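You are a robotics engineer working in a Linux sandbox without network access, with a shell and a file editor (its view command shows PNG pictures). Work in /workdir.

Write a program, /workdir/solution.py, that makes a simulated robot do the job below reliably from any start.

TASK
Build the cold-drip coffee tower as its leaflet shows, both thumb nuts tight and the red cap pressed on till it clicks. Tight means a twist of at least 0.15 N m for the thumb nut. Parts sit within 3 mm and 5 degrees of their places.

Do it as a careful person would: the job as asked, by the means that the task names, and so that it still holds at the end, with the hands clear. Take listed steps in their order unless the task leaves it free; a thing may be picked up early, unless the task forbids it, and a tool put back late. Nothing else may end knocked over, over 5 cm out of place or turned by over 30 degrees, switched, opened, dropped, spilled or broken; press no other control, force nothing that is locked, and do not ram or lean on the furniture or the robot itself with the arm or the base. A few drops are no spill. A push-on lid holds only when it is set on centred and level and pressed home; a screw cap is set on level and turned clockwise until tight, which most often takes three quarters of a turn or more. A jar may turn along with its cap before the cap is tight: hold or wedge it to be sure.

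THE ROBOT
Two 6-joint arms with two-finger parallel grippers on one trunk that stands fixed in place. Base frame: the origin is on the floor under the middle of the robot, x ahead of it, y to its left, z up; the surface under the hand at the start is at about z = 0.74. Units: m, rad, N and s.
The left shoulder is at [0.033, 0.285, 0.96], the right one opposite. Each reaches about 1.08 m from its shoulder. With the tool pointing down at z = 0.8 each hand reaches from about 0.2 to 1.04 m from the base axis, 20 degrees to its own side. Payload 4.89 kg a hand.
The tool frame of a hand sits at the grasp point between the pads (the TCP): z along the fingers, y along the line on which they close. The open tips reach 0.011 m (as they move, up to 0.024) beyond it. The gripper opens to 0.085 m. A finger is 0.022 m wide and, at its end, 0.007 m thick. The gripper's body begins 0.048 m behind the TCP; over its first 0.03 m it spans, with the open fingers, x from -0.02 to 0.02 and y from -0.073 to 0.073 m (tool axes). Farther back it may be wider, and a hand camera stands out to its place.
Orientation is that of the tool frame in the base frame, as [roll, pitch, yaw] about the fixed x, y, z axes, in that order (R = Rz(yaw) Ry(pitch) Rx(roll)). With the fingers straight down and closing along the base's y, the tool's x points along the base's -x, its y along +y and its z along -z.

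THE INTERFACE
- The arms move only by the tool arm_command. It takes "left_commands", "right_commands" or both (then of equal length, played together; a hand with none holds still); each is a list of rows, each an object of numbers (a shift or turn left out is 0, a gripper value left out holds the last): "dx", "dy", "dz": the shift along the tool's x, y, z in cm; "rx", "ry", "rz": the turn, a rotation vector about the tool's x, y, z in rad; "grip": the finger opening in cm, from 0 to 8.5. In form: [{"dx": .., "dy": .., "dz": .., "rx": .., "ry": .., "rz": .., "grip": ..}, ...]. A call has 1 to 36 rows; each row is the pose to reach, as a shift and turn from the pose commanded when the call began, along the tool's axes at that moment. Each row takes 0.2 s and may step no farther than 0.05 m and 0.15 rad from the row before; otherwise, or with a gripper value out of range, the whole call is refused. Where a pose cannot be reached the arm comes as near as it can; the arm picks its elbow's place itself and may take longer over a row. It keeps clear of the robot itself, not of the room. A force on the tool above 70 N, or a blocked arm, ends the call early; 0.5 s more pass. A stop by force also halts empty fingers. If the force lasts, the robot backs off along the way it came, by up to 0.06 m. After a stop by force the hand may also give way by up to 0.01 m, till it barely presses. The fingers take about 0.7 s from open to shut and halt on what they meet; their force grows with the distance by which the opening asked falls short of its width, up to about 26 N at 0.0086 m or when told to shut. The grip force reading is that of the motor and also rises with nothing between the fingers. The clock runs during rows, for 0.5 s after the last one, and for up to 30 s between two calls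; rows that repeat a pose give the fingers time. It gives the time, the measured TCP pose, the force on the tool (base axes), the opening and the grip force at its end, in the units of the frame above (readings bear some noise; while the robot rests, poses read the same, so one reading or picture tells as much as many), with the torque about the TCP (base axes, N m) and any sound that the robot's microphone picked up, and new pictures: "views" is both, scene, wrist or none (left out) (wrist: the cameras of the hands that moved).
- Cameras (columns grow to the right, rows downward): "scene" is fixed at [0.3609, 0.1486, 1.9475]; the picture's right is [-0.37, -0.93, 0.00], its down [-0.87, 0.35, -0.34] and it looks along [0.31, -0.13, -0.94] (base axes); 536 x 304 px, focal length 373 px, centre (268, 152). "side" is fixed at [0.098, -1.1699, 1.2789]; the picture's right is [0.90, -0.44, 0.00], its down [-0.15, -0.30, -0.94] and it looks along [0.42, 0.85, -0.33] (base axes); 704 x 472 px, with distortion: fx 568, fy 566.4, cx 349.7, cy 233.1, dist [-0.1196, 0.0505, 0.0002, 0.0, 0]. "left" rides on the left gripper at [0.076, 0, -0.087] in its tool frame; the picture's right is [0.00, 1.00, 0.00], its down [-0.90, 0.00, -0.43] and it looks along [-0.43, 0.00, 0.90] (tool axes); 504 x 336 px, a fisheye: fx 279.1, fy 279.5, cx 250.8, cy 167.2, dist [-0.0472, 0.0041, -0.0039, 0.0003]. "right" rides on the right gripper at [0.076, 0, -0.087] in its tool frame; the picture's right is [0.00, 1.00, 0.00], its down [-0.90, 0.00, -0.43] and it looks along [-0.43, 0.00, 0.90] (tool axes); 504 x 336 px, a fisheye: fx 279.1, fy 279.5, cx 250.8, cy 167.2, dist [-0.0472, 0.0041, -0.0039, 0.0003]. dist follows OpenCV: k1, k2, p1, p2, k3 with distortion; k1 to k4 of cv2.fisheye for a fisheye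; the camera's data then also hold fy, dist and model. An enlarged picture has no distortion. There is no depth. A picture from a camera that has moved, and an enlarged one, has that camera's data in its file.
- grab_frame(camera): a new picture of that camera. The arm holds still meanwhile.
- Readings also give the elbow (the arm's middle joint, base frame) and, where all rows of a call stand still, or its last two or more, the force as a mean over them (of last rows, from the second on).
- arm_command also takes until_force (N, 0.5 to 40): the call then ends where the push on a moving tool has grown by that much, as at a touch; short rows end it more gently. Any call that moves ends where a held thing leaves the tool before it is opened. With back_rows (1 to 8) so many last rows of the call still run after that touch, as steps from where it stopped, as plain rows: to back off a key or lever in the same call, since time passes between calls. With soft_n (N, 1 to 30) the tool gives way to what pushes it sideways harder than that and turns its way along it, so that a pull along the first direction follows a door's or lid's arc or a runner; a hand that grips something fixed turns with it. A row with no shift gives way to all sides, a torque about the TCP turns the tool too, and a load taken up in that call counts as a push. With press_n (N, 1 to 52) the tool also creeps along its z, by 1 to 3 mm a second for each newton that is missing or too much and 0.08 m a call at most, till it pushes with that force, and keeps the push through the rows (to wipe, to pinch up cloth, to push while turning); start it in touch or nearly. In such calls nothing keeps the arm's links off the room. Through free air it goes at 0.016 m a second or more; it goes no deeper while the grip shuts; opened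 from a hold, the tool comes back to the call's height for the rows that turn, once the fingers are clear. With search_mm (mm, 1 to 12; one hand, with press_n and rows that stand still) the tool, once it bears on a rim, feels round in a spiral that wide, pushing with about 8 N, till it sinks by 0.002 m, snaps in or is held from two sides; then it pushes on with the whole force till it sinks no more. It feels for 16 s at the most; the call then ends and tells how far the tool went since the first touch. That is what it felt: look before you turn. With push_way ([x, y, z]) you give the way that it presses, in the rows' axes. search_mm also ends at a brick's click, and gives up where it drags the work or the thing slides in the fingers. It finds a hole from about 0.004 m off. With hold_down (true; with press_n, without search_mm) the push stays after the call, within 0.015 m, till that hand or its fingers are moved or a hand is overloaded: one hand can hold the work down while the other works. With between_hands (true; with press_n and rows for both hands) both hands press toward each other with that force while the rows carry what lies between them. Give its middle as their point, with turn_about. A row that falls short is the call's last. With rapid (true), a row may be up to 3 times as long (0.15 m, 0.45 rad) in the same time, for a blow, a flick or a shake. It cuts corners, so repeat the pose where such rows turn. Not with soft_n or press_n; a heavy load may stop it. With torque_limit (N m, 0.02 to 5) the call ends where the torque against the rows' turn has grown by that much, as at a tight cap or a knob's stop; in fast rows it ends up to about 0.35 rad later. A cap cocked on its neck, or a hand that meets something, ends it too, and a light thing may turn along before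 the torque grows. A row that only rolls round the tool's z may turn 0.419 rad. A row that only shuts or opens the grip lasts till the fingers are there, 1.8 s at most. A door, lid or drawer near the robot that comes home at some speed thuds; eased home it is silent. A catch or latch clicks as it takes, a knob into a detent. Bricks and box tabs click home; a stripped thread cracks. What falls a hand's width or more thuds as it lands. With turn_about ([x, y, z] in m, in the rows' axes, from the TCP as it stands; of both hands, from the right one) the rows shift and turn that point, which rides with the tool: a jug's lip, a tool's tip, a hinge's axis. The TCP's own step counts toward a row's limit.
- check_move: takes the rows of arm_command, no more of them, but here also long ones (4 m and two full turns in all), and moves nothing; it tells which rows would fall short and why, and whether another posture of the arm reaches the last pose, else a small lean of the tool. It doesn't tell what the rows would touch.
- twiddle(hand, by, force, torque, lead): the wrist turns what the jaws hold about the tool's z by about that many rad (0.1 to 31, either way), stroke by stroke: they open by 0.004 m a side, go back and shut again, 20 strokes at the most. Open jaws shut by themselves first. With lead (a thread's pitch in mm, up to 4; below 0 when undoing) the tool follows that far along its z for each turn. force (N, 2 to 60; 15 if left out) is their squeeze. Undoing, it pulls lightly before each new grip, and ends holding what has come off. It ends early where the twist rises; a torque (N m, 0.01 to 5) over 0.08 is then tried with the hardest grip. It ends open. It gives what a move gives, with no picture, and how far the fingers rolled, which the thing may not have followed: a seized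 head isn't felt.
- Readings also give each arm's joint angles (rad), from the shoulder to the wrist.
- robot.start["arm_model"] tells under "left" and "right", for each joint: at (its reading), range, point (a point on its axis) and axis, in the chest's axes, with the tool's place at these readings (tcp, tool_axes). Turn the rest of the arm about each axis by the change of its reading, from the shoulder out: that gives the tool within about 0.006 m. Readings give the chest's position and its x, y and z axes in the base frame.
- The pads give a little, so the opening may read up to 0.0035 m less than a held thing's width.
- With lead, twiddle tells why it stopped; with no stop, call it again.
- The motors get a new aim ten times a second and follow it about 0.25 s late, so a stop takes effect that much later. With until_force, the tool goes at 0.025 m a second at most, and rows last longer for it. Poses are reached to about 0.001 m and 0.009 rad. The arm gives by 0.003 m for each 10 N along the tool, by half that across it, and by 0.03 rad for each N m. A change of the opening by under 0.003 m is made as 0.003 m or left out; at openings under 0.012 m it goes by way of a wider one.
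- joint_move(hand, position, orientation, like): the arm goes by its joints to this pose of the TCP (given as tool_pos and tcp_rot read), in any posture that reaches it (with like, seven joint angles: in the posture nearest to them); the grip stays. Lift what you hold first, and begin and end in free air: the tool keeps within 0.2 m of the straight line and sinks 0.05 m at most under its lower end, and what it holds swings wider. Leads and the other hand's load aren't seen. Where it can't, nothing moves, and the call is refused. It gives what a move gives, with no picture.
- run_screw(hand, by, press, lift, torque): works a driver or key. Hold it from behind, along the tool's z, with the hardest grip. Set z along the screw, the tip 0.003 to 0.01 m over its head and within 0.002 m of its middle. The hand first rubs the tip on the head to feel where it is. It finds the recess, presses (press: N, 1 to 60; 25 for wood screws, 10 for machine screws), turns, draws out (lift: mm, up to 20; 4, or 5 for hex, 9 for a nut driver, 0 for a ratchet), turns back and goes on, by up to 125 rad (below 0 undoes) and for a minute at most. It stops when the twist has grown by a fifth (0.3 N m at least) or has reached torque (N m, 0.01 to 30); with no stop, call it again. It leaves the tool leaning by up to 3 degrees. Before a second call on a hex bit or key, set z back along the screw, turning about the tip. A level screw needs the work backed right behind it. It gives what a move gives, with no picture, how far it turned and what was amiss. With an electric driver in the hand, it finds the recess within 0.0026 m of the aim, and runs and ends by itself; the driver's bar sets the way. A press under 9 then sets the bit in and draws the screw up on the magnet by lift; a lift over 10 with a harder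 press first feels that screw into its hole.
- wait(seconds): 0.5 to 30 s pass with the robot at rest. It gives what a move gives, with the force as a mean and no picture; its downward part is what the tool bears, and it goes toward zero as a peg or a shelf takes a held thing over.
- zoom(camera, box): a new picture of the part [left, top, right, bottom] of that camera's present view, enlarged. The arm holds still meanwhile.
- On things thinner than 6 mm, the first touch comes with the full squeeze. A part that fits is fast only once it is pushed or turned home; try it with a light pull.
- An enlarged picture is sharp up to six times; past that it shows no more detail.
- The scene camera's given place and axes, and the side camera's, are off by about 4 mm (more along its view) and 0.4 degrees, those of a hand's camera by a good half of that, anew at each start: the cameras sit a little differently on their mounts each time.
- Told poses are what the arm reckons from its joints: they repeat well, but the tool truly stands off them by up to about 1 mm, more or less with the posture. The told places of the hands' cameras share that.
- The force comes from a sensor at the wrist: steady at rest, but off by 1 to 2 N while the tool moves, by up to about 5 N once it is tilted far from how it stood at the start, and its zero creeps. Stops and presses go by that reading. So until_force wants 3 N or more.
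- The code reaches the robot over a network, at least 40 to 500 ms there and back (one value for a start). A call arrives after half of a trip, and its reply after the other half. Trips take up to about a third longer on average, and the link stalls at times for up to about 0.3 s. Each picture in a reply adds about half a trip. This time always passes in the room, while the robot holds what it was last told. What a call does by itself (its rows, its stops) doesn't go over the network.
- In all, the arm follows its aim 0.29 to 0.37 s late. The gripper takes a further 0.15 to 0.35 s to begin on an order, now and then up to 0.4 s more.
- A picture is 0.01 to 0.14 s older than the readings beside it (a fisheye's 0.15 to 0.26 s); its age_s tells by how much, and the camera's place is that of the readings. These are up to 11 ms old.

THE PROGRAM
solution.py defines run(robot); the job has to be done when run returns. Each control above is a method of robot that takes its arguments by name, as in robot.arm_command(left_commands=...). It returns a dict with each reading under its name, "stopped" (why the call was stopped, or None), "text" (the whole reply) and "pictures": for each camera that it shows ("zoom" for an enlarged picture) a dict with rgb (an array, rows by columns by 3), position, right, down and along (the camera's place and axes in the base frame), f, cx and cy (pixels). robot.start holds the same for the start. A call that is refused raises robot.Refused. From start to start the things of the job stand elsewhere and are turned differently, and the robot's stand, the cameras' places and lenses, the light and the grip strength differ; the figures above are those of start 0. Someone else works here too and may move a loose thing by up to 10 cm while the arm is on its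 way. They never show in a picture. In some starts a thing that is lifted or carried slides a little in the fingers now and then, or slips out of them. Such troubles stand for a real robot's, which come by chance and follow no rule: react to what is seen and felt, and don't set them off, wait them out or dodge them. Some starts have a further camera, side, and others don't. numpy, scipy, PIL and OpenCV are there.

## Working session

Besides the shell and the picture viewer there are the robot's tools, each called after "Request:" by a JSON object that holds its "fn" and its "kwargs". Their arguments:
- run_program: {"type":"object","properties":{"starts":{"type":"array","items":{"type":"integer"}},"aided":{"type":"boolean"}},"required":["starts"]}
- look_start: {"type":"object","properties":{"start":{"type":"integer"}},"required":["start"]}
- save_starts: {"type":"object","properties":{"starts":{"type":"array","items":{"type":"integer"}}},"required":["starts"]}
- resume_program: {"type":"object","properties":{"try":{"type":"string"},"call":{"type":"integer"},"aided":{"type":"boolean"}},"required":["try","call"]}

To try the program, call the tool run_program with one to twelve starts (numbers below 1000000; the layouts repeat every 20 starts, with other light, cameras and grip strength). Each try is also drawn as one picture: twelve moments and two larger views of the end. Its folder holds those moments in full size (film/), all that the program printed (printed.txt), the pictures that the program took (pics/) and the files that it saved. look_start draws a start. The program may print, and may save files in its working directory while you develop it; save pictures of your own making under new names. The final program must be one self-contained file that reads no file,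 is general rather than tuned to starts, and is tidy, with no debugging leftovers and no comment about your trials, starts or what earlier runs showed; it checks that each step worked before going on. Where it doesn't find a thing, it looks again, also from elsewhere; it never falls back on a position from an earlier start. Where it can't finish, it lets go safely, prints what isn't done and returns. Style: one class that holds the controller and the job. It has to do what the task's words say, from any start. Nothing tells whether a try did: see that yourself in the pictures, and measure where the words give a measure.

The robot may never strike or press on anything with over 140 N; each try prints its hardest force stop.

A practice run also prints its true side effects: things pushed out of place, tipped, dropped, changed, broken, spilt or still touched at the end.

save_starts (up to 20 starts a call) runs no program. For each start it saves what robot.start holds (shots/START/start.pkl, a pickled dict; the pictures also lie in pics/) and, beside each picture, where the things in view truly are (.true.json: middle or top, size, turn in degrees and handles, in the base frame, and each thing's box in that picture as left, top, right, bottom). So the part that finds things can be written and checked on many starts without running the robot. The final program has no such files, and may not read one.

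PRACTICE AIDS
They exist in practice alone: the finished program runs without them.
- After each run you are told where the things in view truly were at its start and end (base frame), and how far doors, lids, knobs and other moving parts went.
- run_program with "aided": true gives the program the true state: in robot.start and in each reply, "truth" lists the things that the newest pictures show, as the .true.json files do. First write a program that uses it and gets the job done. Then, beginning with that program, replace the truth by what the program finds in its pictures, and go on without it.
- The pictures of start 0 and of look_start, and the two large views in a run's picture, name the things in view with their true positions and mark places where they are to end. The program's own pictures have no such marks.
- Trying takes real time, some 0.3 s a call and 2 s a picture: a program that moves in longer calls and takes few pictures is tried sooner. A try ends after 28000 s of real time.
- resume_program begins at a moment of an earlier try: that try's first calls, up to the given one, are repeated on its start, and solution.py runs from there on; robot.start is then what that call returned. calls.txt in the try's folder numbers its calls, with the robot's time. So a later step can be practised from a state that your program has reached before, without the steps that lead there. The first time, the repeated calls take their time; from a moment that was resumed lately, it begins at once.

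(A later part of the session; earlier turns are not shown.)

```bash
cd /workdir; cat dev_tail.py mk.py; wc runs/014_start10/log.txt; ls runs/014_start10 | head -30
```

```text
# ---------------- development hooks ----------------
import time as _time, pickle as _pickle, base64 as _b64, zlib as _zlib, traceback as _tb
np.set_printoptions(precision=1, suppress=True, linewidth=220)
_RESUME = None
_STOP = 99
_SLIPSTOP = True
_NAMES = {'drip tower base': 'base', 'small carafe': 'carafe', 'drip collar': 'collar', 'amber grounds glass': 'amber glass', 'stone filter': 'filter', 'drip spreader': 'spreader', 'blue water glass': 'blue glass', 'drip valve': 'valve', 'tank lid': 'lid', 'thumb nut': 'nut'}
def _d(a, b):
    d = difference(a, b); return '[%.1f %.1f %.1f|%.1f %.1f %.1f]' % (*(d[:3] * 1e3), *np.degrees(d[3:]))
def _p(a): return '(%.1f %.1f %.1f t%.1f)' % (*(a[:3, 3] * 1e3), np.degrees(np.arccos(min(1, abs(a[2, 2])))))
class _Stop(Exception): pass
class Dev(TowerBuilder):
    n = 0; depth = 0; quiet = 0; nov = 0; truth = {}; events = []
    def log(self, *a):
        print('%4d %5.0f ' % (self.n, self.readings.get('time', 0)) + ' ' * self.depth + ' '.join(str(x) for x in a), file=self.f, flush=True)
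    def call(self, control, **k):
        self.n += 1
        r = super().call(control, **k)
        if r.get('truth'): self.truth = r['truth']
        if 'left the tool' in str(r['stopped']): self.events.append('SLIP@%d/%d' % (len(self.tower), self.n)); self.log('SLIP', r['stopped'], self.load and _p(self.load.part.pose))
        if 'left the tool' in str(r['stopped']) and _SLIPSTOP:
            self.load = None; h = 'left' if 'left' in r['stopped'].split('hand')[0] else 'right'
            self.call('wait', seconds=2); self.rise(h, 0.05); self.survey(h); self.log('TRUTH', [t for t in self.truth if _NAMES.get(t['name'], t['name']) == STEPS[len(self.tower)].kind]); raise _Stop
        hand = k.get('hand') or ('left' if 'left_commands' in k else 'right')
        if control != 'zoom':
            t = r['text']; snd = [l for l in t.split('\n') if l.lower().startswith(('sound', 'heard', 'microphone'))]
            if r['stopped'] or control != 'arm_command' or len(k) > 1 or snd:
                self.log('CALL', control, {a: b for a, b in k.items() if 'commands' not in a}, 'stopped=', str(r['stopped']).replace('the force on the tool changed by as much as was asked', 'TOUCH').split(';')[0], _p(self.tool(hand)), 'F', np.array(r[hand + '_wrist_force']), 'T', r[hand + '_torque'], 'w %.1f' % (self.opening(hand) * 1e3), snd or '')
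            if control != 'arm_command' or 'search_mm' in k or 'press_n' in k: self.log('TEXT', ' / '.join(l for l in t.split('\n') if not l.startswith(('left_', 'right_', 'chest', 'time'))))
        return r
    def view(self, hand, picture):
        v = super().view(hand, picture); v.rgb = picture['rgb']; v.n = self.n; return v
    def best_fit(self, thing, views, reach, spread, starts):
        self.quiet += 1; q = super().best_fit(thing, views, reach, spread, starts); self.quiet -= 1
        return self.report(thing, views, q, starts[0])
    def fit(self, thing, views, reach, spread):
        before = thing.pose
        return self.report(thing, views, super().fit(thing, views, reach, spread), before)
    def report(self, thing, views, q, before):
        if not self.quiet:
            tr = ''
            c = carried(thing.pose, np.array([[0, 0, surface(thing.kind, 5)[:, 2].max() / 2]]))[0]
            ds = [c - t['centre'] for t in self.truth if _NAMES.get(t['name'], t['name']) == thing.kind and 'centre' in t]
            if ds: tr = 'err %s' % (min(ds, key=np.linalg.norm) * 1e3)
            self.log('fit', thing.kind, [v.n for v in views], 'q%.2f' % q, _d(thing.pose, before), _p(thing.pose), tr)
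            if len(views) > 1: pass
            else:
                v = views[0]; im = np.ascontiguousarray(v.rgb).copy(); eye = self.camera(v)[:3, 3]
                P, _ = self.visible(thing, eye, v.tool, v.opening, max(.8, 9 * np.linalg.norm(thing.pose[:3, 3] - eye) / v.lens[0, 0] / MM))
                if len(P):
                    for u in np.clip(self.project(v, P), -50, 2000): cv2.circle(im, tuple(int(x) for x in u * 16), 12, (0, 255, 0), -1, cv2.LINE_AA, 4)
                cv2.imwrite('ov_%04d_%s.jpg' % (v.n, thing.kind.replace(' ', '')), im[..., ::-1], [cv2.IMWRITE_JPEG_QUALITY, 88])
                self.fits.append(dict(n=v.n, kind=thing.kind, pose=thing.pose, q=q, hand=v.hand, told=v.told, tool=v.tool, opening=v.opening, mount=self.mounts[v.hand], held=bool(self.load and self.load.part is thing), placed=self.is_placed(thing), truth=[t for t in self.truth if _NAMES.get(t['name'], t['name']) == thing.kind], file=getattr(v, 'file', None), rgb=cv2.imencode('.png', v.rgb)[1], lens=v.lens, others=[(t.kind, t.pose) for t in self.things if t is not thing]))
        return q
    def mount(self, step):
        i = len(self.tower)
        _pickle.dump((self.n, {k: getattr(self, k) for k in ('mounts', 'tints', 'things', 'tower', 'load')}), open('state_%02d.pkl' % i, 'wb'))
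        if i >= _STOP: raise _Stop
        self.log('=== STEP', i, step.kind)
        return super().mount(step)
def _wrap(name, quiet=False, show=None):
    inner = getattr(Dev, name, None)
    if inner is None: return
    def f(self, *a, **k):
        self.depth += 1; self.quiet += quiet
        try: r = inner(self, *a, **k)
        finally: self.depth -= 1; self.quiet -= quiet
        s = show(self, r, *a) if show else r
        if s is not None: self.log(name, '->', s)
        if r is False or r is np.False_: self.events.append('%s@%d/%d' % (name, len(self.tower), self.n))
        return r
    setattr(Dev, name, f)
_wrap('find', True, lambda s, r, c, k: (k, r and ('%.2f/%.2f' % (r.score, r.quality), _p(r.pose))))
_wrap('find_trays', True, lambda s, r, c: [_p(t.pose) for t in s.things])
_wrap('solve_mount', True, lambda s, r, h, v, b: (h, round(r * 1e3, 2), _d(s.mounts[h], np.eye(4)), _p(b.pose)))
_wrap('plan', False, lambda s, r, st, p: 'total %.1f cost %.1f grip %s open %.0f heading %.0f' % (r.total, r.cost, _p(r.pose), r.opening * 1e3, np.degrees(np.arctan2(p.pose[1, 0], p.pose[0, 0]))))
_wrap('base_shift', False, lambda s, r: r * 1e3)
_wrap('outlook', False, lambda s, r, h, g, t: _d(r, g))
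_wrap('travel', False, lambda s, r, h, g, *a: (r, _d(s.tool(h), g)) if r or np.hypot(*difference(s.tool(h), g)[:2]) > .004 else None)
_wrap('grip', False, lambda s, r, h, o: '%.1f asked %.1f force %s' % (s.opening(h) * 1e3, o * 1e3, s.readings[h + '_grasp_force']))
_wrap('inspect', False, lambda s, r: (r, s.load and _p(s.load.offset), s.load and np.degrees(s.load.offset[:2, 2])))
_wrap('place', False, lambda s, r, st: (r, s.load and _d(s.load.part.pose, s.seat(st))))
_wrap('is_seated', False, lambda s, r, st, p: (r, _d(p.pose, s.seat(st))))
for _n in ('pick', 'follow_tower', 'calibrate', 'take_stock', 'tighten', 'press_cap', 'fetch_base', 'insert'): _wrap(_n)
def run(robot):
    t0 = _time.time(); b = Dev(robot); b.f = open('log.txt', 'w'); b.fits = []; b.events = []
    if _RESUME:
        b.n, state = _pickle.loads(_zlib.decompress(_b64.b64decode(_RESUME))); b.__dict__.update(state)
    try: b.build()
    except _Stop: pass
    except Exception: print(_tb.format_exc()[-600:]); b.log(_tb.format_exc())
    _pickle.dump(b.fits, open('fits.pkl', 'wb'))
    _pickle.dump((b.n, {k: getattr(b, k) for k in ('mounts', 'tints', 'things', 'tower', 'load')}), open('state_end.pkl', 'wb'))
    print('steps', len(b.tower), 'real', round(_time.time() - t0), ' '.join(b.events))
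"""mk.py [stop=N] [resume=runs/X/state_NN.pkl] [tail=file]"""
import sys,pickle,base64,zlib
a=dict(x.split('=') for x in sys.argv[1:])
t=open('dev_tail.py').read()
if 'stop' in a: t=t.replace('_STOP = 99','_STOP = '+a['stop'])
if 'resume' in a:
    raw=open(a['resume'],'rb').read(); print('resume at call',pickle.loads(raw)[0])
    t=t.replace('_RESUME = None','_RESUME = '+repr(base64.b64encode(zlib.compress(raw))))
if 'tail' in a: t+=open(a['tail']).read()
src=open('core.py').read()+t; compile(src,'solution.py','exec'); open('solution.py','w').write(src)
  498  7942 45407 runs/014_start10/log.txt
calls.txt
film
film.png
fits.pkl
log.txt
ov_0067_carafe.jpg
ov_0070_carafe.jpg
ov_0073_carafe.jpg
ov_0075_carafe.jpg
ov_0078_base.jpg
ov_0079_base.jpg
ov_0081_carafe.jpg
ov_0087_carafe.jpg
ov_0090_collar.jpg
ov_0094_collar.jpg
ov_0112_collar.jpg
ov_0116_collar.jpg
ov_0119_collar.jpg
ov_0121_collar.jpg
ov_0124_base.jpg
ov_0125_carafe.jpg
ov_0127_collar.jpg
ov_0133_collar.jpg
ov_0138_lowerpost.jpg
ov_0140_lowerpost.jpg
ov_0143_lowerpost.jpg
ov_0145_lowerpost.jpg
ov_0148_base.jpg
ov_0149_base.jpg
ov_0151_lowerpost.jpg
```

```bash
cd /workdir; grep -n "STEP" runs/014_start10/log.txt | tr '\n' ';'; awk '/STEP 9 /,/STEP 14/' runs/014_start10/log.txt | cut -c1-330
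```

```text
25:  65   107 === STEP 1 carafe;51:  87   145 === STEP 2 collar;93: 133   207 === STEP 3 lower post;119: 157   243 === STEP 4 lower post;145: 180   274 === STEP 5 dark shelf;172: 205   311 === STEP 6 amber glass;198: 229   347 === STEP 7 filter;225: 253   384 === STEP 8 spreader;251: 275   419 === STEP 9 upper post;277: 300   456 === STEP 10 upper post;303: 324   488 === STEP 11 pale shelf;330: 348   524 === STEP 12 nut;361: 374   689 === STEP 13 nut;390: 399   853 === STEP 14 blue glass;415: 421   887 === STEP 15 valve;442: 447   926 === STEP 16 lid;470: 471   962 === STEP 17 cap; 275   419 === STEP 9 upper post
 277   424 plan -> total 0.8 cost 0.0 grip (0.0 0.0 102.7 t0.0) open 38 heading -91
 277   424 plan -> total 0.8 cost 0.0 grip (0.0 0.0 102.7 t0.0) open 38 heading 88
 277   424  plan -> total 0.8 cost 0.0 grip (0.0 0.0 102.7 t0.0) open 38 heading -91
 279   428  fit upper post [279] q0.96 [-0.1 1.1 0.3|0.2 -0.1 0.9] (890.9 -360.9 743.9 t0.1) err [ 0.8 -0.8  0.4]
 279   428  fit upper post [279] q0.96 [0.0 0.0 0.0|-0.0 -0.0 0.0] (890.9 -360.9 743.9 t0.2) err [ 0.8 -0.8  0.4]
 281   430  fit upper post [281] q0.95 [-0.3 0.2 -0.2|0.0 0.1 -0.1] (890.6 -360.7 743.7 t0.1) err [ 0.6 -0.6  0.2]
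 281   430  fit upper post [279, 281] q0.91 [0.2 -0.1 -0.0|0.0 -0.1 0.0] (890.7 -360.8 743.7 t0.1) err [ 0.7 -0.8  0.2]
 283   434  CALL arm_command {'until_force': 4.5} stopped= None (890.9 -360.3 846.6 t0.2) F [0.  0.4 0.5] T [-0.06, 0.01, 0.03] w 38.4 
 284   434  fit upper post [284] q0.91 [-0.1 -0.0 -0.1|-0.0 0.1 0.0] (890.6 -360.8 743.6 t0.1) err [ 0.6 -0.8  0.1]
 284   434  fit upper post [279, 281, 284] q0.91 [0.1 -0.0 -0.0|0.0 -0.0 -0.0] (890.7 -360.9 743.6 t0.1) err [ 0.6 -0.8  0.1]
 285   436  grip -> 23.9 asked 0.0 force 39.6
 286   436   fit upper post [286] q0.88 [0.1 -0.0 -0.5|0.3 0.4 0.8] (890.8 -360.9 743.1 t0.5) err [ 0.2 -1.2 -1.4]
 286   436  inspect -> (np.True_, '(-0.8 0.3 103.4 t0.3)', array([-0.2,  0.2]))
 286   436 pick -> True
 286   436  outlook -> [-67.0 -26.8 0.0|0.0 0.0 0.0]
 290   444   fit dark shelf [290] q0.86 [0.8 0.5 -0.8|-0.0 0.0 -0.3] (700.3 23.2 868.9 t0.3) err [ 1.2 -0.8 -1.1]
 290   444  follow_tower -> True
 291   444  fit lower post [291] q0.87 [-0.6 -0.7 0.5|-0.3 0.1 0.7] (714.5 95.0 761.9 t0.2) err [ 0.5 -0.7 -0.1]
 294   447   fit upper post [294] q0.84 [0.4 0.4 1.3|-0.5 0.1 -0.5] (714.9 95.3 924.9 t0.6) err [ 0.9 -0.   0.4]
 294   447  inspect -> (np.True_, '(-0.3 0.6 102.1 t0.4)', array([0.3, 0.2]))
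 297   453  CALL arm_command {'until_force': 4.5} stopped= stopped in row 14 (right hand): TOUCH (713.5 95.9 984.3 t0.3) F [-0.2  0.6  0.6] T [-0.1, 0.01, 0.01] w 23.9 
 297   453 place -> (np.True_, '[0.0 0.1 0.2|-0.1 0.3 180.0]')
 298   455 grip -> 28.8 asked 29.0 force 0.1
 300   456  fit upper post [300] q0.95 [-0.6 0.7 0.7|-0.1 0.2 -0.5] (713.9 96.2 882.9 t0.3) err [0.1 0.6 1.4]
 300   456 is_seated -> (np.True_, '[-0.6 0.8 0.9|0.2 0.5 179.5]')
 300   456 === STEP 10 upper post
 300   456 plan -> total 0.1 cost 0.0 grip (0.0 0.0 102.7 t0.0) open 38 heading -2
 300   456  plan -> total 0.1 cost 0.0 grip (0.0 0.0 102.7 t0.0) open 38 heading -2
 303   462  fit upper post [303] q0.94 [0.8 1.0 -0.0|0.4 -0.1 1.4] (891.6 -300.9 743.7 t0.1) err [ 1.5 -0.9  0.2]
 303   462  fit upper post [303] q0.93 [-0.0 0.0 -0.0|0.0 0.0 0.0] (891.6 -300.9 743.7 t0.1) err [ 1.5 -0.9  0.2]
 305   464  CALL arm_command {'until_force': 4.5} stopped= None (891.0 -300.7 903.6 t0.2) F [ 0.2  0.1 -0.3] T [-0.01, 0.03, -0.01] w 38.0 
 306   464  fit upper post [306] q0.95 [-0.6 0.6 -0.8|0.1 0.1 0.0] (891.1 -300.4 743.0 t0.1) err [ 1.  -0.4 -0.5]
 306   464  fit upper post [303, 306] q0.61 [-0.2 -0.1 0.3|-0.1 0.0 -0.0] (890.8 -300.5 743.2 t0.0) err [ 0.8 -0.5 -0.3]
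 308   470  CALL arm_command {'until_force': 4.5} stopped= None (890.8 -300.6 846.2 t0.1) F [ 0.   0.1 -0.1] T [-0.02, -0.01, 0.01] w 38.0 
 309   470  fit upper post [309] q0.93 [0.2 0.3 0.1|0.0 0.2 -0.1] (891.1 -300.2 743.4 t0.2) err [ 1.3 -0.3 -0.1]
 309   470  fit upper post [303, 306, 309] q0.60 [-0.2 -0.2 0.1|-0.0 0.1 -0.1] (890.9 -300.4 743.5 t0.3) err [ 1.2 -0.4 -0. ]
 310   471  grip -> 23.9 asked 0.0 force 40.3
 311   471   fit upper post [311] q0.85 [0.2 -0.1 -0.6|0.1 0.1 -0.8] (891.1 -300.4 742.9 t0.4) err [ 1.5 -0.6 -1.6]
 311   471  inspect -> (np.True_, '(-0.1 0.1 103.5 t0.5)', array([-0.5, -0.1]))
 311   471 pick -> True
 311   471  outlook -> [57.5 -72.1 0.0|0.0 0.0 0.0]
 314   476   fit dark shelf [314] q0.81 [1.6 0.9 -0.4|0.0 0.0 -1.0] (701.8 24.1 869.3 t0.3) err [ 2.8  0.1 -0.7]
 314   476  follow_tower -> True
 315   476  fit lower post [315] q0.84 [1.4 0.1 1.2|0.1 -0.1 1.2] (686.2 -49.5 761.7 t0.2) err [ 1.  -0.5 -0.3]
 318   480   fit upper post [318] q0.86 [-0.2 0.1 0.1|0.1 0.1 0.2] (685.5 -50.0 923.9 t0.3) err [ 1.8 -0.9 -1.6]
 318   480  inspect -> (np.True_, '(0.1 0.2 103.4 t0.7)', array([-0.6, -0.2]))
 321   486  CALL arm_command {'until_force': 4.5} stopped= stopped in row 14 (right hand): TOUCH (684.6 -49.4 984.2 t0.5) F [-0.1  0.4  0.6] T [-0.07, 0.02, -0.01] w 23.9 
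 321   486 place -> (np.True_, '[-0.3 0.2 -1.2|0.1 0.3 -89.9]')
 322   487 grip -> 28.8 asked 29.0 force 0.1
 324   488  fit upper post [324] q0.87 [-0.5 0.3 0.3|-0.2 0.2 0.4] (684.9 -49.0 881.2 t0.3) err [ 0.2 -0.1 -1.3]
 324   488 is_seated -> (np.True_, '[-0.9 0.5 -0.8|-0.2 0.2 -89.6]')
 324   488 === STEP 11 pale shelf
 324   488 plan -> total 0.4 cost 0.0 grip (0.0 0.0 21.8 t0.0) open 72 heading 90
 324   488  plan -> total 0.4 cost 0.0 grip (0.0 0.0 21.8 t0.0) open 72 heading 90
 327   494  fit pale shelf [327] q0.98 [-0.3 1.0 0.8|-0.2 0.5 -0.2] (718.8 -264.8 752.0 t0.2) err [ 0.7  0.1 -0. ]
 327   494  fit pale shelf [327] q0.98 [-0.0 -0.0 0.1|-0.0 0.3 0.0] (718.7 -264.9 752.0 t0.3) err [0.7 0.1 0. ]
 329   501  CALL arm_command {'until_force': 4.5} stopped= None (719.1 -264.9 795.9 t0.2) F [-0.2  0.2  0.3] T [-0.03, -0.01, 0.01] w 72.5 
 330   501  fit pale shelf [330] q0.96 [-0.1 -0.4 -0.6|0.2 0.0 0.0] (718.6 -265.2 751.5 t0.4) err [ 0.7 -0.3 -0.5]
 330   501  fit pale shelf [327, 330] q0.95 [0.0 0.2 0.1|-0.1 0.1 -0.0] (718.7 -265.0 751.6 t0.4) err [ 0.7 -0.  -0.4]
 332   504  CALL arm_command {'until_force': 4.5} stopped= None (718.4 -265.5 773.6 t0.7) F [ 0.  -0.2  0.2] T [0.02, 0.02, 0.02] w 72.5 
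 333   504  fit pale shelf [333] q0.94 [-0.1 -0.5 0.3|0.1 -0.0 0.0] (718.6 -265.5 752.0 t0.5) err [ 0.6 -0.6 -0. ]
 333   504  fit pale shelf [327, 330, 333] q0.92 [0.0 0.4 -0.3|-0.1 0.1 -0.0] (718.6 -265.1 751.7 t0.5) err [ 0.7 -0.1 -0.3]
 334   507  grip -> 58.0 asked 0.0 force 39.5
 335   507   fit pale shelf [335] q0.92 [0.1 -0.4 0.2|0.1 0.1 -0.0] (718.8 -265.5 751.9 t0.6) err [ 0.8 -0.6 -0.1]
 335   507  inspect -> (np.True_, '(0.3 -0.4 21.9 t0.3)', array([-0.3, -0.2]))
 335   507 pick -> True
 335   507  outlook -> [-50.0 51.9 40.0|0.0 0.0 0.0]
 338   513   fit dark shelf [338] q0.92 [-1.7 0.6 -1.1|0.1 -0.0 1.1] (700.1 24.7 868.7 t0.3) err [ 1.1  0.7 -1.3]
 338   513  follow_tower -> True
 339   513  fit upper post [339] q0.94 [-0.4 -2.3 -0.0|0.4 0.2 -0.1] (713.2 95.5 882.9 t0.4) err [ 0.6 -0.6  1.4]
 340   513  fit upper post [340] q0.91 [0.6 -0.6 -0.2|0.2 -0.2 -1.4] (685.2 -49.3 881.0 t0.3) err [ 0.3 -0.6 -1.5]
 342   515   fit pale shelf [342] q0.82 [0.1 0.1 0.3|-0.1 -0.2 -0.0] (700.0 21.8 1026.2 t0.3) err [-0.  -0.2  0.2]
 342   515  inspect -> (np.True_, '(0.1 -0.4 21.6 t0.3)', array([-0.3,  0. ]))
 345   521  CALL arm_command {'until_force': 4.5} stopped= stopped in row 14 (right hand): TOUCH (699.5 23.0 1004.0 t0.6) F [ 0.1 -0.1  1.2] T [0.01, 0.08, 0.0] w 58.0 
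 345   521 place -> (np.True_, '[0.4 0.2 0.4|0.3 -0.1 0.1]')
 346   523 grip -> 63.2 asked 63.0 force 0.0
 348   524  fit pale shelf [348] q0.93 [0.3 0.2 -0.7|-0.2 -0.0 -0.1] (700.3 23.3 981.7 t0.2) err [ 1.3 -0.7 -0.3]
 348   524 is_seated -> (np.True_, '[0.7 0.5 -0.3|0.1 -0.2 -0.0]')
 348   524 === STEP 12 nut
 348   524 plan -> total 1.5 cost 0.0 grip (0.0 0.0 29.6 t0.0) open 39 heading -75
 348   524 plan -> total 2.2 cost 1.0 grip (0.0 0.0 34.1 t0.0) open 39 heading 15
 348   524  plan -> total 1.5 cost 0.0 grip (0.0 0.0 29.6 t0.0) open 39 heading -75
 351   531  fit nut [351] q0.78 [-0.9 -0.0 1.9|-2.0 1.4 0.1] (656.8 -433.3 740.0 t1.3) err [   9.  -248.2   -4. ]
 351   531  fit nut [351] q0.77 [0.1 -0.3 -0.0|-0.9 -0.2 0.1] (656.9 -433.5 740.0 t1.9) err [   9.  -248.3   -4. ]
 353   538  CALL arm_command {'until_force': 4.5} stopped= None (657.5 -432.8 799.9 t1.9) F [-0.3  0.1  0.3] T [-0.01, -0.04, 0.01] w 39.3 
 354   539  CALL arm_command {'until_force': 4.5} stopped= None (657.6 -432.7 792.8 t1.9) F [-0.2  0.   0.4] T [0.0, -0.03, 0.01] w 39.3 
 355   539  fit nut [355] q0.68 [0.1 0.6 0.1|0.9 -0.5 0.0] (657.0 -433.0 740.1 t0.8) err [   9.1 -247.9   -3.9]
 355   539  fit nut [351, 355] q0.68 [0.1 -0.7 -0.7|-0.9 -0.2 0.0] (657.2 -433.7 739.4 t1.6) err [   9.2 -248.5   -4.6]
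 357   542  CALL arm_command {'until_force': 4.5} stopped= None (657.2 -432.7 769.1 t1.5) F [0.  0.3 0.2] T [-0.03, 0.02, 0.01] w 39.3 
 358   542  fit nut [358] q0.72 [-0.4 1.0 0.7|1.5 -0.1 0.0] (656.8 -432.7 740.1 t0.1) err [   8.8 -247.7   -3.9]
 358   542  fit nut [351, 355, 358] q0.62 [0.3 -1.0 -0.9|-1.1 -0.1 0.0] (657.2 -433.7 739.1 t1.1) err [   9.2 -248.5   -4.9]
 359   544  grip -> 25.6 asked 0.0 force 39.8
 360   544   fit nut [360] q0.77 [-0.2 1.0 1.0|0.6 0.5 -0.1] (656.9 -432.7 740.1 t0.7) err [   9.  -247.7   -3.9]
 360   544  inspect -> (np.True_, '(0.6 0.2 28.7 t1.1)', array([-1. , -0.3]))
 360   544 pick -> True
 360   544  outlook -> [-27.8 -66.5 19.8|0.0 0.0 0.0]
 363   550   fit pale shelf [363] q0.95 [-0.4 0.3 -0.8|0.0 0.0 0.2] (699.9 23.5 980.9 t0.2) err [ 0.9 -0.5 -1.1]
 363   550  follow_tower -> True
 364   550  fit upper post [364] q0.92 [2.0 -0.1 -0.5|-0.2 -0.4 0.1] (714.6 95.7 882.4 t0.2) err [ 1.4 -0.1  0.9]
 367   554   fit nut [367] q0.74 [0.0 -0.1 0.5|-0.1 0.0 -0.0] (714.3 96.2 1026.2 t0.4) err [ 66.3 281.3 282.2]
 367   554  inspect -> (np.True_, '(0.5 0.2 28.2 t1.0)', array([-0.9, -0.2]))
 370   558  CALL arm_command {'until_force': 4.5} stopped= stopped in row 6 (right hand): TOUCH (714.0 95.7 1030.2 t0.9) F [-0.5 -0.4  0.7] T [0.02, -0.08, 0.02] w 25.6 
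 370   558 place -> (np.True_, '[-0.2 -0.2 8.0|0.1 0.0 -134.7]')
 371   624  CALL twiddle {'hand': 'right', 'by': 25.0, 'lead': 1.25, 'torque': 0.25} stopped= None (713.5 96.6 1027.0 t0.4) F [0.  0.1 0.3] T [0.0, -0.01, 0.02] w 39.3 
 371   624  TEXT fingers rolled: 16.93 / strokes: 6
 372   687  CALL twiddle {'hand': 'right', 'by': 25.0, 'lead': 1.25, 'torque': 0.25} stopped= None (713.2 95.6 1023.7 t0.9) F [-0.1  0.1  0.2] T [0.02, 0.0, 0.01] w 35.9 
 372   687  TEXT fingers rolled: 15.708 / strokes: 6
 374   689  fit nut [374] q0.70 [-0.3 -0.1 -7.3|-0.4 0.9 0.0] (713.8 95.7 994.7 t1.0) err [ 66.  280.8 250.7]
 374   689 is_seated -> (np.True_, '[-0.5 -0.3 0.7|-1.2 0.0 -134.7]')
 374   689 === STEP 13 nut
 374   689 plan -> total 1.0 cost 1.0 grip (0.0 0.0 34.1 t0.0) open 39 heading 15
 374   689  plan -> total 1.0 cost 1.0 grip (0.0 0.0 34.1 t0.0) open 39 heading 15
 377   696  fit nut [377] q0.63 [0.2 0.6 1.5|0.8 0.2 0.1] (648.7 -184.4 744.5 t2.0) err [0.8 0.3 0.5]
 377   696  fit nut [377] q0.64 [0.3 0.1 -0.6|0.3 -0.5 -0.1] (649.1 -184.3 743.9 t2.3) err [ 1.   0.4 -0.1]
 379   702  CALL arm_command {'until_force': 4.5} stopped= None (649.7 -185.3 800.8 t2.2) F [-0.4 -0.3  0.2] T [0.05, -0.06, 0.01] w 39.3 
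 380   702  fit nut [380] q0.70 [-0.9 -1.2 1.2|-2.3 0.7 0.0] (648.2 -185.6 745.1 t0.3) err [ 0.3 -0.6  1.1]
 380   702  fit nut [377, 380] q0.56 [1.3 0.8 -1.7|1.2 -1.5 -0.0] (649.5 -184.8 743.4 t1.7) err [ 1.4  0.  -0.6]
 382   706  CALL arm_command {'until_force': 4.5} stopped= None (648.3 -185.2 776.9 t1.8) F [-0.3  0.   0.3] T [0.01, 0.0, 0.01] w 39.3 
 383   706  fit nut [383] q0.72 [-1.1 -0.4 1.6|-1.1 1.3 0.1] (648.4 -185.3 745.0 t0.1) err [ 0.5 -0.3  1. ]
 383   706  fit nut [377, 380, 383] q0.52 [0.2 0.1 -0.3|-0.0 -0.1 -0.0] (648.7 -185.2 744.8 t0.0) err [ 0.7 -0.2  0.8]
 384   708  grip -> 23.9 asked 0.0 force 39.7
 385   708   fit nut [385] q0.69 [0.7 0.4 -0.5|0.1 0.0 0.0] (649.4 -184.8 744.2 t0.2) err [1.4 0.2 0.2]
 385   708  inspect -> (np.True_, '(-0.2 -0.5 32.9 t1.7)', array([-1.5,  0.8]))
 385   708 pick -> True
 385   708  outlook -> [85.4 -34.8 0.0|0.0 0.0 0.0]
 388   713   fit pale shelf [388] q0.90 [0.7 1.0 -0.3|0.0 -0.0 -0.1] (700.6 24.5 981.4 t0.2) err [ 1.6  0.5 -0.6]
 388   713  follow_tower -> True
 389   713  fit upper post [389] q0.86 [-0.5 -0.1 0.6|0.0 -0.2 -1.0] (685.2 -48.2 881.6 t0.4) err [ 0.1  0.4 -0.9]
 392   716   fit nut [392] q0.64 [0.6 0.0 -1.0|0.3 -0.7 -0.0] (685.6 -48.9 1023.2 t0.8) err [ 1.5  0.1 -0.8]
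 392   716  inspect -> (np.True_, '(-0.7 -0.6 33.9 t1.1)', array([-0.7,  0.8]))
 395   721  CALL arm_command {'until_force': 4.5} stopped= stopped in row 6 (right hand): TOUCH (684.3 -49.7 1034.5 t1.4) F [-0.3  0.4  0.3] T [0.01, -0.11, 0.03] w 23.9 
 395   721 place -> (np.True_, '[0.7 -0.5 6.6|0.4 -0.1 -60.3]')
 396   787  CALL twiddle {'hand': 'right', 'by': 25.0, 'lead': 1.25, 'torque': 0.25} stopped= None (683.1 -50.4 1032.7 t1.2) F [ 0.2  0.5 -0.2] T [-0.07, 0.05, 0.02] w 37.2 
 396   787  TEXT fingers rolled: 18.326 / strokes: 7
 397   852  CALL twiddle {'hand': 'right', 'by': 25.0, 'lead': 1.25, 'torque': 0.25} stopped= None (684.4 -50.1 1030.8 t1.4) F [ 0.3 -0.4 -0.2] T [0.07, 0.05, 0.01] w 35.9 
 397   852  TEXT fingers rolled: 15.708 / strokes: 6
 399   853  fit nut [399] q0.68 [-0.2 0.6 -4.8|0.4 0.0 0.0] (685.4 -48.7 995.8 t0.7) err [0.4 0.2 0.8]
 399   853 is_seated -> (np.True_, '[0.5 0.1 1.8|0.7 0.1 -60.3]')
 399   853 === STEP 14 blue glass
```

```bash
cd /workdir; awk '/STEP 16 /,0' runs/014_start10/log.txt | cut -c1-330; grep -E "is_seated|place ->" runs/014_start10/log.txt runs/014_start13/log.txt | cut -c1-120
```

```text
 447   926 === STEP 16 lid
 447   926 plan -> total 0.2 cost 0.0 grip (0.0 0.0 29.3 t0.0) open 72 heading 15
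 447   926  plan -> total 0.2 cost 0.0 grip (0.0 0.0 29.3 t0.0) open 72 heading 15
 449   930  fit lid [449] q0.89 [0.7 -0.4 -0.0|-0.6 -0.8 -0.1] (682.2 426.4 744.0 t0.5) err [ 0.3 -0.7 -0. ]
 449   930  fit lid [449] q0.89 [0.0 -0.0 -0.0|-0.1 -0.1 -0.0] (682.3 426.4 743.9 t0.4) err [ 0.3 -0.7 -0.1]
 451   937  CALL arm_command {'until_force': 4.5} stopped= None (682.7 425.9 798.0 t0.6) F [ 0.3 -0.1  0.1] T [0.0, 0.0, 0.01] w 72.0 
 452   938  CALL arm_command {'until_force': 4.5} stopped= None (682.7 426.0 794.3 t0.6) F [ 0.3  0.1 -0.2] T [-0.05, 0.01, 0.01] w 72.0 
 453   938  fit lid [453] q0.90 [-0.0 -0.2 0.1|-0.2 -0.2 -0.0] (682.2 426.2 744.0 t0.2) err [ 0.2 -0.9  0. ]
 453   938  fit lid [449, 453] q0.89 [0.1 0.1 -0.1|0.1 -0.1 0.0] (682.3 426.3 743.9 t0.3) err [ 0.3 -0.8 -0.1]
 455   941  CALL arm_command {'until_force': 4.5} stopped= None (682.0 425.7 772.3 t0.3) F [ 0.5 -0.2  0. ] T [0.01, 0.04, 0.03] w 72.0 
 456   941  fit lid [456] q0.93 [-0.0 -0.2 0.0|-0.1 0.1 0.0] (682.3 426.1 743.9 t0.2) err [ 0.3 -0.9 -0.1]
 456   941  fit lid [449, 453, 456] q0.90 [-0.0 0.1 -0.0|0.0 -0.0 0.0] (682.3 426.2 743.9 t0.2) err [ 0.3 -0.8 -0.1]
 457   944  grip -> 58.0 asked 0.0 force 39.5
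 458   944   fit lid [458] q0.90 [0.2 -0.9 0.3|-0.0 0.1 -0.0] (682.5 425.3 744.2 t0.1) err [ 0.5 -0.8  0.2]
 458   944  inspect -> (np.True_, '(-0.1 -0.6 28.4 t0.2)', array([-0.2, -0. ]))
 458   944 pick -> True
 458   944  outlook -> [33.4 22.0 54.1|0.0 0.0 0.0]
 461   950   fit pale shelf [461] q0.98 [0.4 -1.1 -0.2|-0.0 0.0 -0.1] (698.2 21.5 981.8 t0.2) err [ 0.2 -1.5 -0.2]
 461   950  follow_tower -> True
 462   950  fit blue glass [462] q0.97 [-0.4 1.1 0.1|0.0 -0.1 -0.0] (699.0 23.0 972.0 t0.1) err [ 0.  -0.1  0. ]
 463   950  fit valve [463] q0.95 [0.1 1.3 -0.3|0.1 0.0 -0.0] (699.3 22.2 970.1 t0.1) err [ 0.4  0.1 -0. ]
 465   952   fit lid [465] q0.89 [-0.3 -0.2 -0.1|0.0 0.1 -0.0] (699.3 22.8 1120.0 t0.3) err [ 0.3 -1.2 -0. ]
 465   952  inspect -> (np.True_, '(0.3 -0.5 28.5 t0.3)', array([-0.3, -0.1]))
 468   959  CALL arm_command {'until_force': 4.5} stopped= stopped in row 17 (left hand): TOUCH (699.4 23.1 1095.8 t0.4) F [-0.1  0.1  0.7] T [-0.04, -0.02, 0.03] w 58.0 
 468   959 place -> (np.True_, '[0.5 0.1 1.3|0.1 -0.1 -45.0]')
 469   961 grip -> 62.8 asked 63.0 force 0.2
 471   962  fit lid [471] q0.87 [-0.1 0.2 -0.2|0.1 0.1 0.0] (699.6 22.7 1067.0 t0.2) err [-0.5 -0.3  0. ]
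 471   962 is_seated -> (np.True_, '[0.4 0.3 1.0|0.2 0.1 -45.0]')
 471   962 === STEP 17 cap
 472   966 plan -> total 2.6 cost 1.0 grip (0.0 0.0 34.4 t0.0) open 34 heading 0
 472   966  plan -> total 2.6 cost 1.0 grip (0.0 0.0 34.4 t0.0) open 34 heading 0
 474   969  fit cap [474] q0.66 [0.2 0.8 -0.1|1.2 -0.6 0.1] (624.6 -260.4 744.2 t1.3) 
 474   969  fit cap [474] q0.66 [0.0 0.0 0.0|0.1 -0.2 -0.0] (624.6 -260.4 744.2 t1.6) 
 476   975  CALL arm_command {'until_force': 4.5} stopped= None (624.1 -261.4 801.0 t1.8) F [ 0.1  0.5 -0.1] T [-0.06, 0.0, 0.03] w 34.4 
 477   975  fit cap [477] q0.59 [0.8 -0.6 -3.2|-0.7 -2.5 -0.9] (625.4 -260.9 741.0 t3.7) 
 477   975  fit cap [474, 477] q0.53 [-0.0 0.0 0.3|0.2 -0.6 0.0] (625.4 -260.9 741.3 t4.3) 
 479   979  CALL arm_command {'until_force': 4.5} stopped= None (622.7 -261.6 775.4 t4.1) F [0.1 0.5 0.3] T [-0.07, 0.04, 0.03] w 34.4 
 480   979  fit cap [480] q0.61 [-0.3 -0.0 3.5|2.2 -0.2 2.1] (625.1 -260.9 744.9 t5.2) 
 480   979  fit cap [474, 477, 480] q0.53 [0.4 0.1 -0.4|0.4 -0.0 0.1] (625.5 -260.9 744.5 t5.5) 
 481   981  grip -> 21.6 asked 0.0 force 39.7
 482   981   fit cap [482] q0.63 [-0.8 -0.4 -0.1|0.3 5.1 0.2] (624.7 -261.3 744.4 t3.6) 
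 482   981  inspect -> (np.True_, '(0.3 0.0 31.1 t5.6)', array([-4.8, -2.9]))
 482   981 pick -> True
 482   981  outlook -> [-19.3 67.0 0.0|0.0 0.0 0.0]
 486   989   fit pale shelf [486] q0.91 [0.4 1.3 -0.0|0.0 0.0 -0.1] (698.6 22.8 982.0 t0.2) err [ 0.5 -0.2 -0. ]
 486   989  follow_tower -> True
 487   989  fit valve [487] q0.91 [-0.1 -1.3 0.9|0.0 0.0 -0.0] (699.5 22.2 971.1 t0.1) err [0.6 0.1 0.9]
 490   993   fit cap [490] q0.61 [1.5 -3.5 3.0|-3.2 -4.2 1.3] (701.1 17.7 1124.4 t5.6) 
 490   993  inspect -> (np.True_, '(3.8 -0.6 27.9 t9.0)', array([-9. ,  0.3]))
 493   997  CALL arm_command {'until_force': 4.5} stopped= stopped in row 3 (right hand): TOUCH (699.1 22.2 1131.8 t9.1) F [-0.7  0.   0.1] T [0.0, -0.1, -0.02] w 21.6 
 493   997 place -> (np.True_, '[-0.4 0.8 15.6|0.1 0.2 30.0]')
 494   998  CALL arm_command {'until_force': 10} stopped= stopped in row 5 (right hand): TOUCH (699.6 22.1 1131.4 t9.1) F [-0.3 -0.1 -0.5] T [0.03, -0.05, -0.01] w 21.6 
 495  1001  CALL arm_command {'until_force': 20} stopped= None (699.6 21.7 1118.8 t9.4) F [-1.1 -1.1 13.7] T [0.17, -0.09, 0.0] w 21.6 
 496  1004  CALL arm_command {'until_force': 30} stopped= None (699.4 20.6 1110.7 t9.2) F [-1.3 -2.3 35.3] T [-0.04, 0.09, -0.03] w 21.6 ['heard: snap']
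 497  1006  grip -> 25.2 asked 25.0 force 0.0
 499  1008  fit cap [499] q0.56 [0.5 0.6 4.2|3.4 1.3 0.2] (700.4 22.0 1086.8 t3.8) 
 499  1008 is_seated -> (np.True_, '[0.7 -0.1 -1.2|3.8 -0.2 30.1]')
runs/014_start10/log.txt:  84   142 place -> (np.True_, '[0.1 -0.1 -0.1|-0.0 -0.0 -104.7]')
runs/014_start10/log.txt:  87   145 is_seated -> (np.True_, '[0.1 -0.5 -0.2|0.0 -0.0 -104.7]')
runs/014_start10/log.txt: 130   205 place -> (np.True_, '[0.0 -0.5 -1.3|-0.1 0.1 -104.6]')
runs/014_start10/log.txt: 133   207 is_seated -> (np.True_, '[-0.5 -0.4 -0.5|0.1 -0.3 -104.6]')
runs/014_start10/log.txt: 154   241 place -> (np.True_, '[0.4 -0.2 0.0|0.1 0.1 -89.9]')
runs/014_start10/log.txt: 157   243 is_seated -> (np.True_, '[0.3 -0.2 -0.3|0.3 -0.4 -90.1]')
runs/014_start10/log.txt: 177   271 place -> (np.True_, '[-0.0 -0.0 -0.3|-0.2 -0.2 -90.1]')
runs/014_start10/log.txt: 180   274 is_seated -> (np.True_, '[-0.2 -1.0 -0.5|0.1 -0.0 -90.2]')
runs/014_start10/log.txt: 202   309 place -> (np.True_, '[0.7 0.3 -0.5|-0.2 -0.1 0.4]')
runs/014_start10/log.txt: 205   311 is_seated -> (np.True_, '[0.6 0.6 -0.4|-0.1 -0.3 0.4]')
runs/014_start10/log.txt: 226   344 place -> (np.True_, '[0.0 -0.2 0.2|0.1 -0.0 -105.1]')
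runs/014_start10/log.txt: 229   347 is_seated -> (np.True_, '[-0.0 0.2 -0.3|0.1 0.1 -105.1]')
runs/014_start10/log.txt: 250   382 place -> (np.True_, '[0.1 -0.2 0.9|0.3 -0.2 -105.0]')
runs/014_start10/log.txt: 253   384 is_seated -> (np.True_, '[0.7 -0.1 0.3|0.0 -0.0 -105.0]')
runs/014_start10/log.txt: 272   416 place -> (np.True_, '[-0.3 -0.2 0.4|-0.0 -0.4 -105.1]')
runs/014_start10/log.txt: 275   419 is_seated -> (np.True_, '[-0.4 0.3 0.0|0.2 0.8 -105.1]')
runs/014_start10/log.txt: 297   453 place -> (np.True_, '[0.0 0.1 0.2|-0.1 0.3 180.0]')
runs/014_start10/log.txt: 300   456 is_seated -> (np.True_, '[-0.6 0.8 0.9|0.2 0.5 179.5]')
runs/014_start10/log.txt: 321   486 place -> (np.True_, '[-0.3 0.2 -1.2|0.1 0.3 -89.9]')
runs/014_start10/log.txt: 324   488 is_seated -> (np.True_, '[-0.9 0.5 -0.8|-0.2 0.2 -89.6]')
runs/014_start10/log.txt: 345   521 place -> (np.True_, '[0.4 0.2 0.4|0.3 -0.1 0.1]')
runs/014_start10/log.txt: 348   524 is_seated -> (np.True_, '[0.7 0.5 -0.3|0.1 -0.2 -0.0]')
runs/014_start10/log.txt: 370   558 place -> (np.True_, '[-0.2 -0.2 8.0|0.1 0.0 -134.7]')
runs/014_start10/log.txt: 374   689 is_seated -> (np.True_, '[-0.5 -0.3 0.7|-1.2 0.0 -134.7]')
runs/014_start10/log.txt: 395   721 place -> (np.True_, '[0.7 -0.5 6.6|0.4 -0.1 -60.3]')
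runs/014_start10/log.txt: 399   853 is_seated -> (np.True_, '[0.5 0.1 1.8|0.7 0.1 -60.3]')
runs/014_start10/log.txt: 418   884 place -> (np.True_, '[0.6 0.5 0.6|0.3 -0.2 -60.2]')
runs/014_start10/log.txt: 421   887 is_seated -> (np.True_, '[-0.1 0.3 0.1|0.0 0.1 -60.2]')
runs/014_start10/log.txt: 444   923 place -> (np.True_, '[-0.0 -1.0 -0.1|-0.3 -0.2 30.2]')
runs/014_start10/log.txt: 447   926 is_seated -> (np.True_, '[-0.2 -1.0 0.4|-0.1 0.0 30.2]')
runs/014_start10/log.txt: 468   959 place -> (np.True_, '[0.5 0.1 1.3|0.1 -0.1 -45.0]')
runs/014_start10/log.txt: 471   962 is_seated -> (np.True_, '[0.4 0.3 1.0|0.2 0.1 -45.0]')
runs/014_start10/log.txt: 493   997 place -> (np.True_, '[-0.4 0.8 15.6|0.1 0.2 30.0]')
runs/014_start10/log.txt: 499  1008 is_seated -> (np.True_, '[0.7 -0.1 -1.2|3.8 -0.2 30.1]')
runs/014_start13/log.txt:  84   154 place -> (np.True_, '[1.2 -0.4 -0.1|0.4 0.0 -150.0]')
runs/014_start13/log.txt:  87   157 is_seated -> (np.True_, '[-0.1 0.3 -0.1|-0.1 0.2 -150.0]')
runs/014_start13/log.txt: 108   191 place -> (np.True_, '[0.2 -0.1 -1.3|-0.1 0.0 -150.3]')
runs/014_start13/log.txt: 111   194 is_seated -> (np.True_, '[-0.1 0.0 -0.1|0.3 -0.1 -150.3]')
runs/014_start13/log.txt: 131   227 place -> (np.True_, '[-0.2 -0.2 -0.2|-0.2 -0.1 -90.2]')
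runs/014_start13/log.txt: 134   230 is_seated -> (np.True_, '[0.3 0.3 -0.3|0.4 -0.0 -89.8]')
runs/014_start13/log.txt: 154   263 place -> (np.True_, '[-0.5 0.3 -0.5|0.0 0.1 -89.7]')
runs/014_start13/log.txt: 157   266 is_seated -> (np.True_, '[-0.1 -0.2 -0.5|0.1 0.0 -90.2]')
runs/014_start13/log.txt: 180   306 place -> (np.True_, '[-0.5 0.9 0.0|0.2 0.1 179.9]')
runs/014_start13/log.txt: 183   309 is_seated -> (np.True_, '[0.5 -0.1 -0.3|-0.5 -0.6 179.9]')
runs/014_start13/log.txt: 205   346 place -> (np.True_, '[-0.4 -0.4 0.3|-0.0 -0.3 -150.1]')
runs/014_start13/log.txt: 208   349 is_seated -> (np.True_, '[-0.2 -0.2 0.1|0.1 0.1 -150.1]')
runs/014_start13/log.txt: 229   386 place -> (np.True_, '[0.4 0.2 0.4|-0.2 -0.1 -149.9]')
runs/014_start13/log.txt: 232   389 is_seated -> (np.True_, '[0.7 0.1 0.4|1.0 -0.6 -149.8]')
runs/014_start13/log.txt: 275   458 place -> (np.True_, '[-0.3 0.2 0.5|-0.2 0.1 -149.6]')
runs/014_start13/log.txt: 278   462 is_seated -> (np.True_, '[-0.1 -0.2 0.1|-0.2 0.7 -149.6]')
runs/014_start13/log.txt: 299   498 place -> (np.True_, '[-0.2 -0.2 -0.8|-0.3 0.2 -90.0]')
runs/014_start13/log.txt: 302   501 is_seated -> (np.True_, '[0.5 0.2 0.0|0.2 -0.0 -89.3]')
runs/014_start13/log.txt: 323   535 place -> (np.True_, '[-0.2 0.3 -0.7|-0.1 0.0 -89.9]')
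runs/014_start13/log.txt: 326   538 is_seated -> (np.True_, '[-0.0 0.3 -0.1|0.2 -0.1 -90.0]')
runs/014_start13/log.txt: 346   571 place -> (np.True_, '[0.3 -0.0 0.2|0.3 0.2 -0.1]')
runs/014_start13/log.txt: 349   574 is_seated -> (np.True_, '[0.6 -0.0 -0.2|-0.1 -0.0 -0.3]')
runs/014_start13/log.txt: 370   610 place -> (np.True_, '[-0.1 -0.2 6.7|-0.0 -0.4 -90.1]')
runs/014_start13/log.txt: 374   742 is_seated -> (np.True_, '[-0.3 0.4 1.2|-0.7 0.3 -90.2]')
runs/014_start13/log.txt: 394   776 place -> (np.True_, '[0.9 0.1 6.5|0.2 0.0 -90.3]')
runs/014_start13/log.txt: 398   907 is_seated -> (np.True_, '[0.4 -0.1 1.3|0.1 -0.5 -90.3]')
runs/014_start13/log.txt: 418   941 place -> (np.True_, '[0.2 0.1 0.6|0.3 0.0 -150.0]')
runs/014_start13/log.txt: 421   944 is_seated -> (np.True_, '[-0.1 -0.1 0.1|0.1 0.1 -150.0]')
runs/014_start13/log.txt: 443   982 place -> (np.True_, '[0.4 0.7 -0.2|0.0 0.3 -150.2]')
runs/014_start13/log.txt: 446   985 is_seated -> (np.True_, '[-0.2 1.3 0.4|-0.1 0.2 -150.1]')
```

```bash
cd /workdir; ls runs/014_start10 | grep -v '^ov_'; ls runs/014_start10/film; cat runs/014_start10/printed.txt | head -50; grep -n -i twiddle runs/014_start10/calls.txt | cut -c1-400; grep -E "TEXT|twiddle|TRUTH|SLIP" runs/014_start13/log.txt | cut -c1-500
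```

```text
calls.txt
film
film.png
fits.pkl
log.txt
pics
printed.txt
solution.py
state_01.pkl
state_02.pkl
state_03.pkl
state_04.pkl
state_05.pkl
state_06.pkl
state_07.pkl
state_08.pkl
state_09.pkl
state_10.pkl
state_11.pkl
state_12.pkl
state_13.pkl
state_14.pkl
state_15.pkl
state_16.pkl
state_17.pkl
state_end.pkl
00_0s.png
01_36s.png
02_65s.png
03_99s.png
04_151s.png
05_188s.png
06_271s.png
07_338s.png
08_471s.png
09_787s.png
10_897s.png
11_1008s.png
steps 18 real 1498 travel@0/2 travel@0/4 travel@0/5 travel@0/8 travel@0/11 travel@0/14 travel@0/17 travel@0/20 travel@0/21 travel@0/24 travel@0/27 travel@0/30 travel@0/33 travel@0/36 travel@0/43 travel@0/46 travel@0/50 travel@0/57 travel@0/60 travel@0/65 travel@1/66 travel@1/77 travel@1/80 travel@2/89 pick@2/94 travel@2/96 travel@2/99 travel@2/102 travel@2/105 travel@2/108 travel@2/111 travel@2/123 travel@2/126 travel@3/135 travel@3/147 travel@3/150 travel@4/159 travel@4/170 travel@4/173 travel@5/182 travel@5/193 travel@6/207 travel@6/208 travel@6/219 travel@6/222 travel@7/231 travel@7/242 travel@7/245 travel@8/254 travel@8/265 travel@8/268 travel@9/277 travel@9/278 travel@9/293 travel@10/302 travel@10/313 travel@10/317 travel@11/326 travel@11/337 travel@11/341 travel@12/350 travel@12/362 travel@12/366 travel@13/387 travel@13/391 travel@14/400 travel@14/401 travel@14/411 travel@14/414 travel@15/434 travel@15/438 travel@16/448 travel@16/460 travel@16/464 travel@17/472 travel@17/473 travel@17/489
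371:371 623.7 s twiddle
372:372 687.4 s twiddle
396:396 787.1 s twiddle
397:397 851.9 s twiddle
 371   676  CALL twiddle {'hand': 'right', 'by': 25.0, 'lead': 1.25, 'torque': 0.25} stopped= None (528.1 171.6 1030.6 t0.6) F [-0.4 -0.3  0.6] T [0.06, -0.03, -0.02] w 37.1 
 371   676  TEXT fingers rolled: 18.326 / strokes: 7
 372   740  CALL twiddle {'hand': 'right', 'by': 25.0, 'lead': 1.25, 'torque': 0.25} stopped= None (529.2 171.3 1028.6 t0.9) F [ 0.1 -0.2  0. ] T [0.02, 0.03, -0.01] w 35.9 
 372   740  TEXT fingers rolled: 15.708 / strokes: 6
 395   842  CALL twiddle {'hand': 'right', 'by': 25.0, 'lead': 1.25, 'torque': 0.25} stopped= None (615.2 52.3 1031.6 t0.2) F [-0.3 -0.6  0.2] T [0.09, -0.02, -0.01] w 35.9 
 395   842  TEXT fingers rolled: 18.5 / strokes: 7
 396   906  CALL twiddle {'hand': 'right', 'by': 25.0, 'lead': 1.25, 'torque': 0.25} stopped= None (614.2 52.5 1028.6 t0.7) F [0.3 0.  0.3] T [0.02, 0.07, 0.0] w 35.9 
 396   906  TEXT fingers rolled: 15.708 / strokes: 6
 458  1008   SLIP stopped in row 6 (left hand): the held thing left the tool; the commanded pose is now the measured one (580.9 290.5 920.0 t0.4)
 459  1011   TEXT 
 476  1030   TRUTH [{'name': 'tank lid', 'centre': [0.572, 0.34, 0.753], 'size': [0.058, 0.058, 0.018], 'yaw': -94.0, 'tilt': 0, 'foot_top_z': [0.744, 0.762]}]
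```

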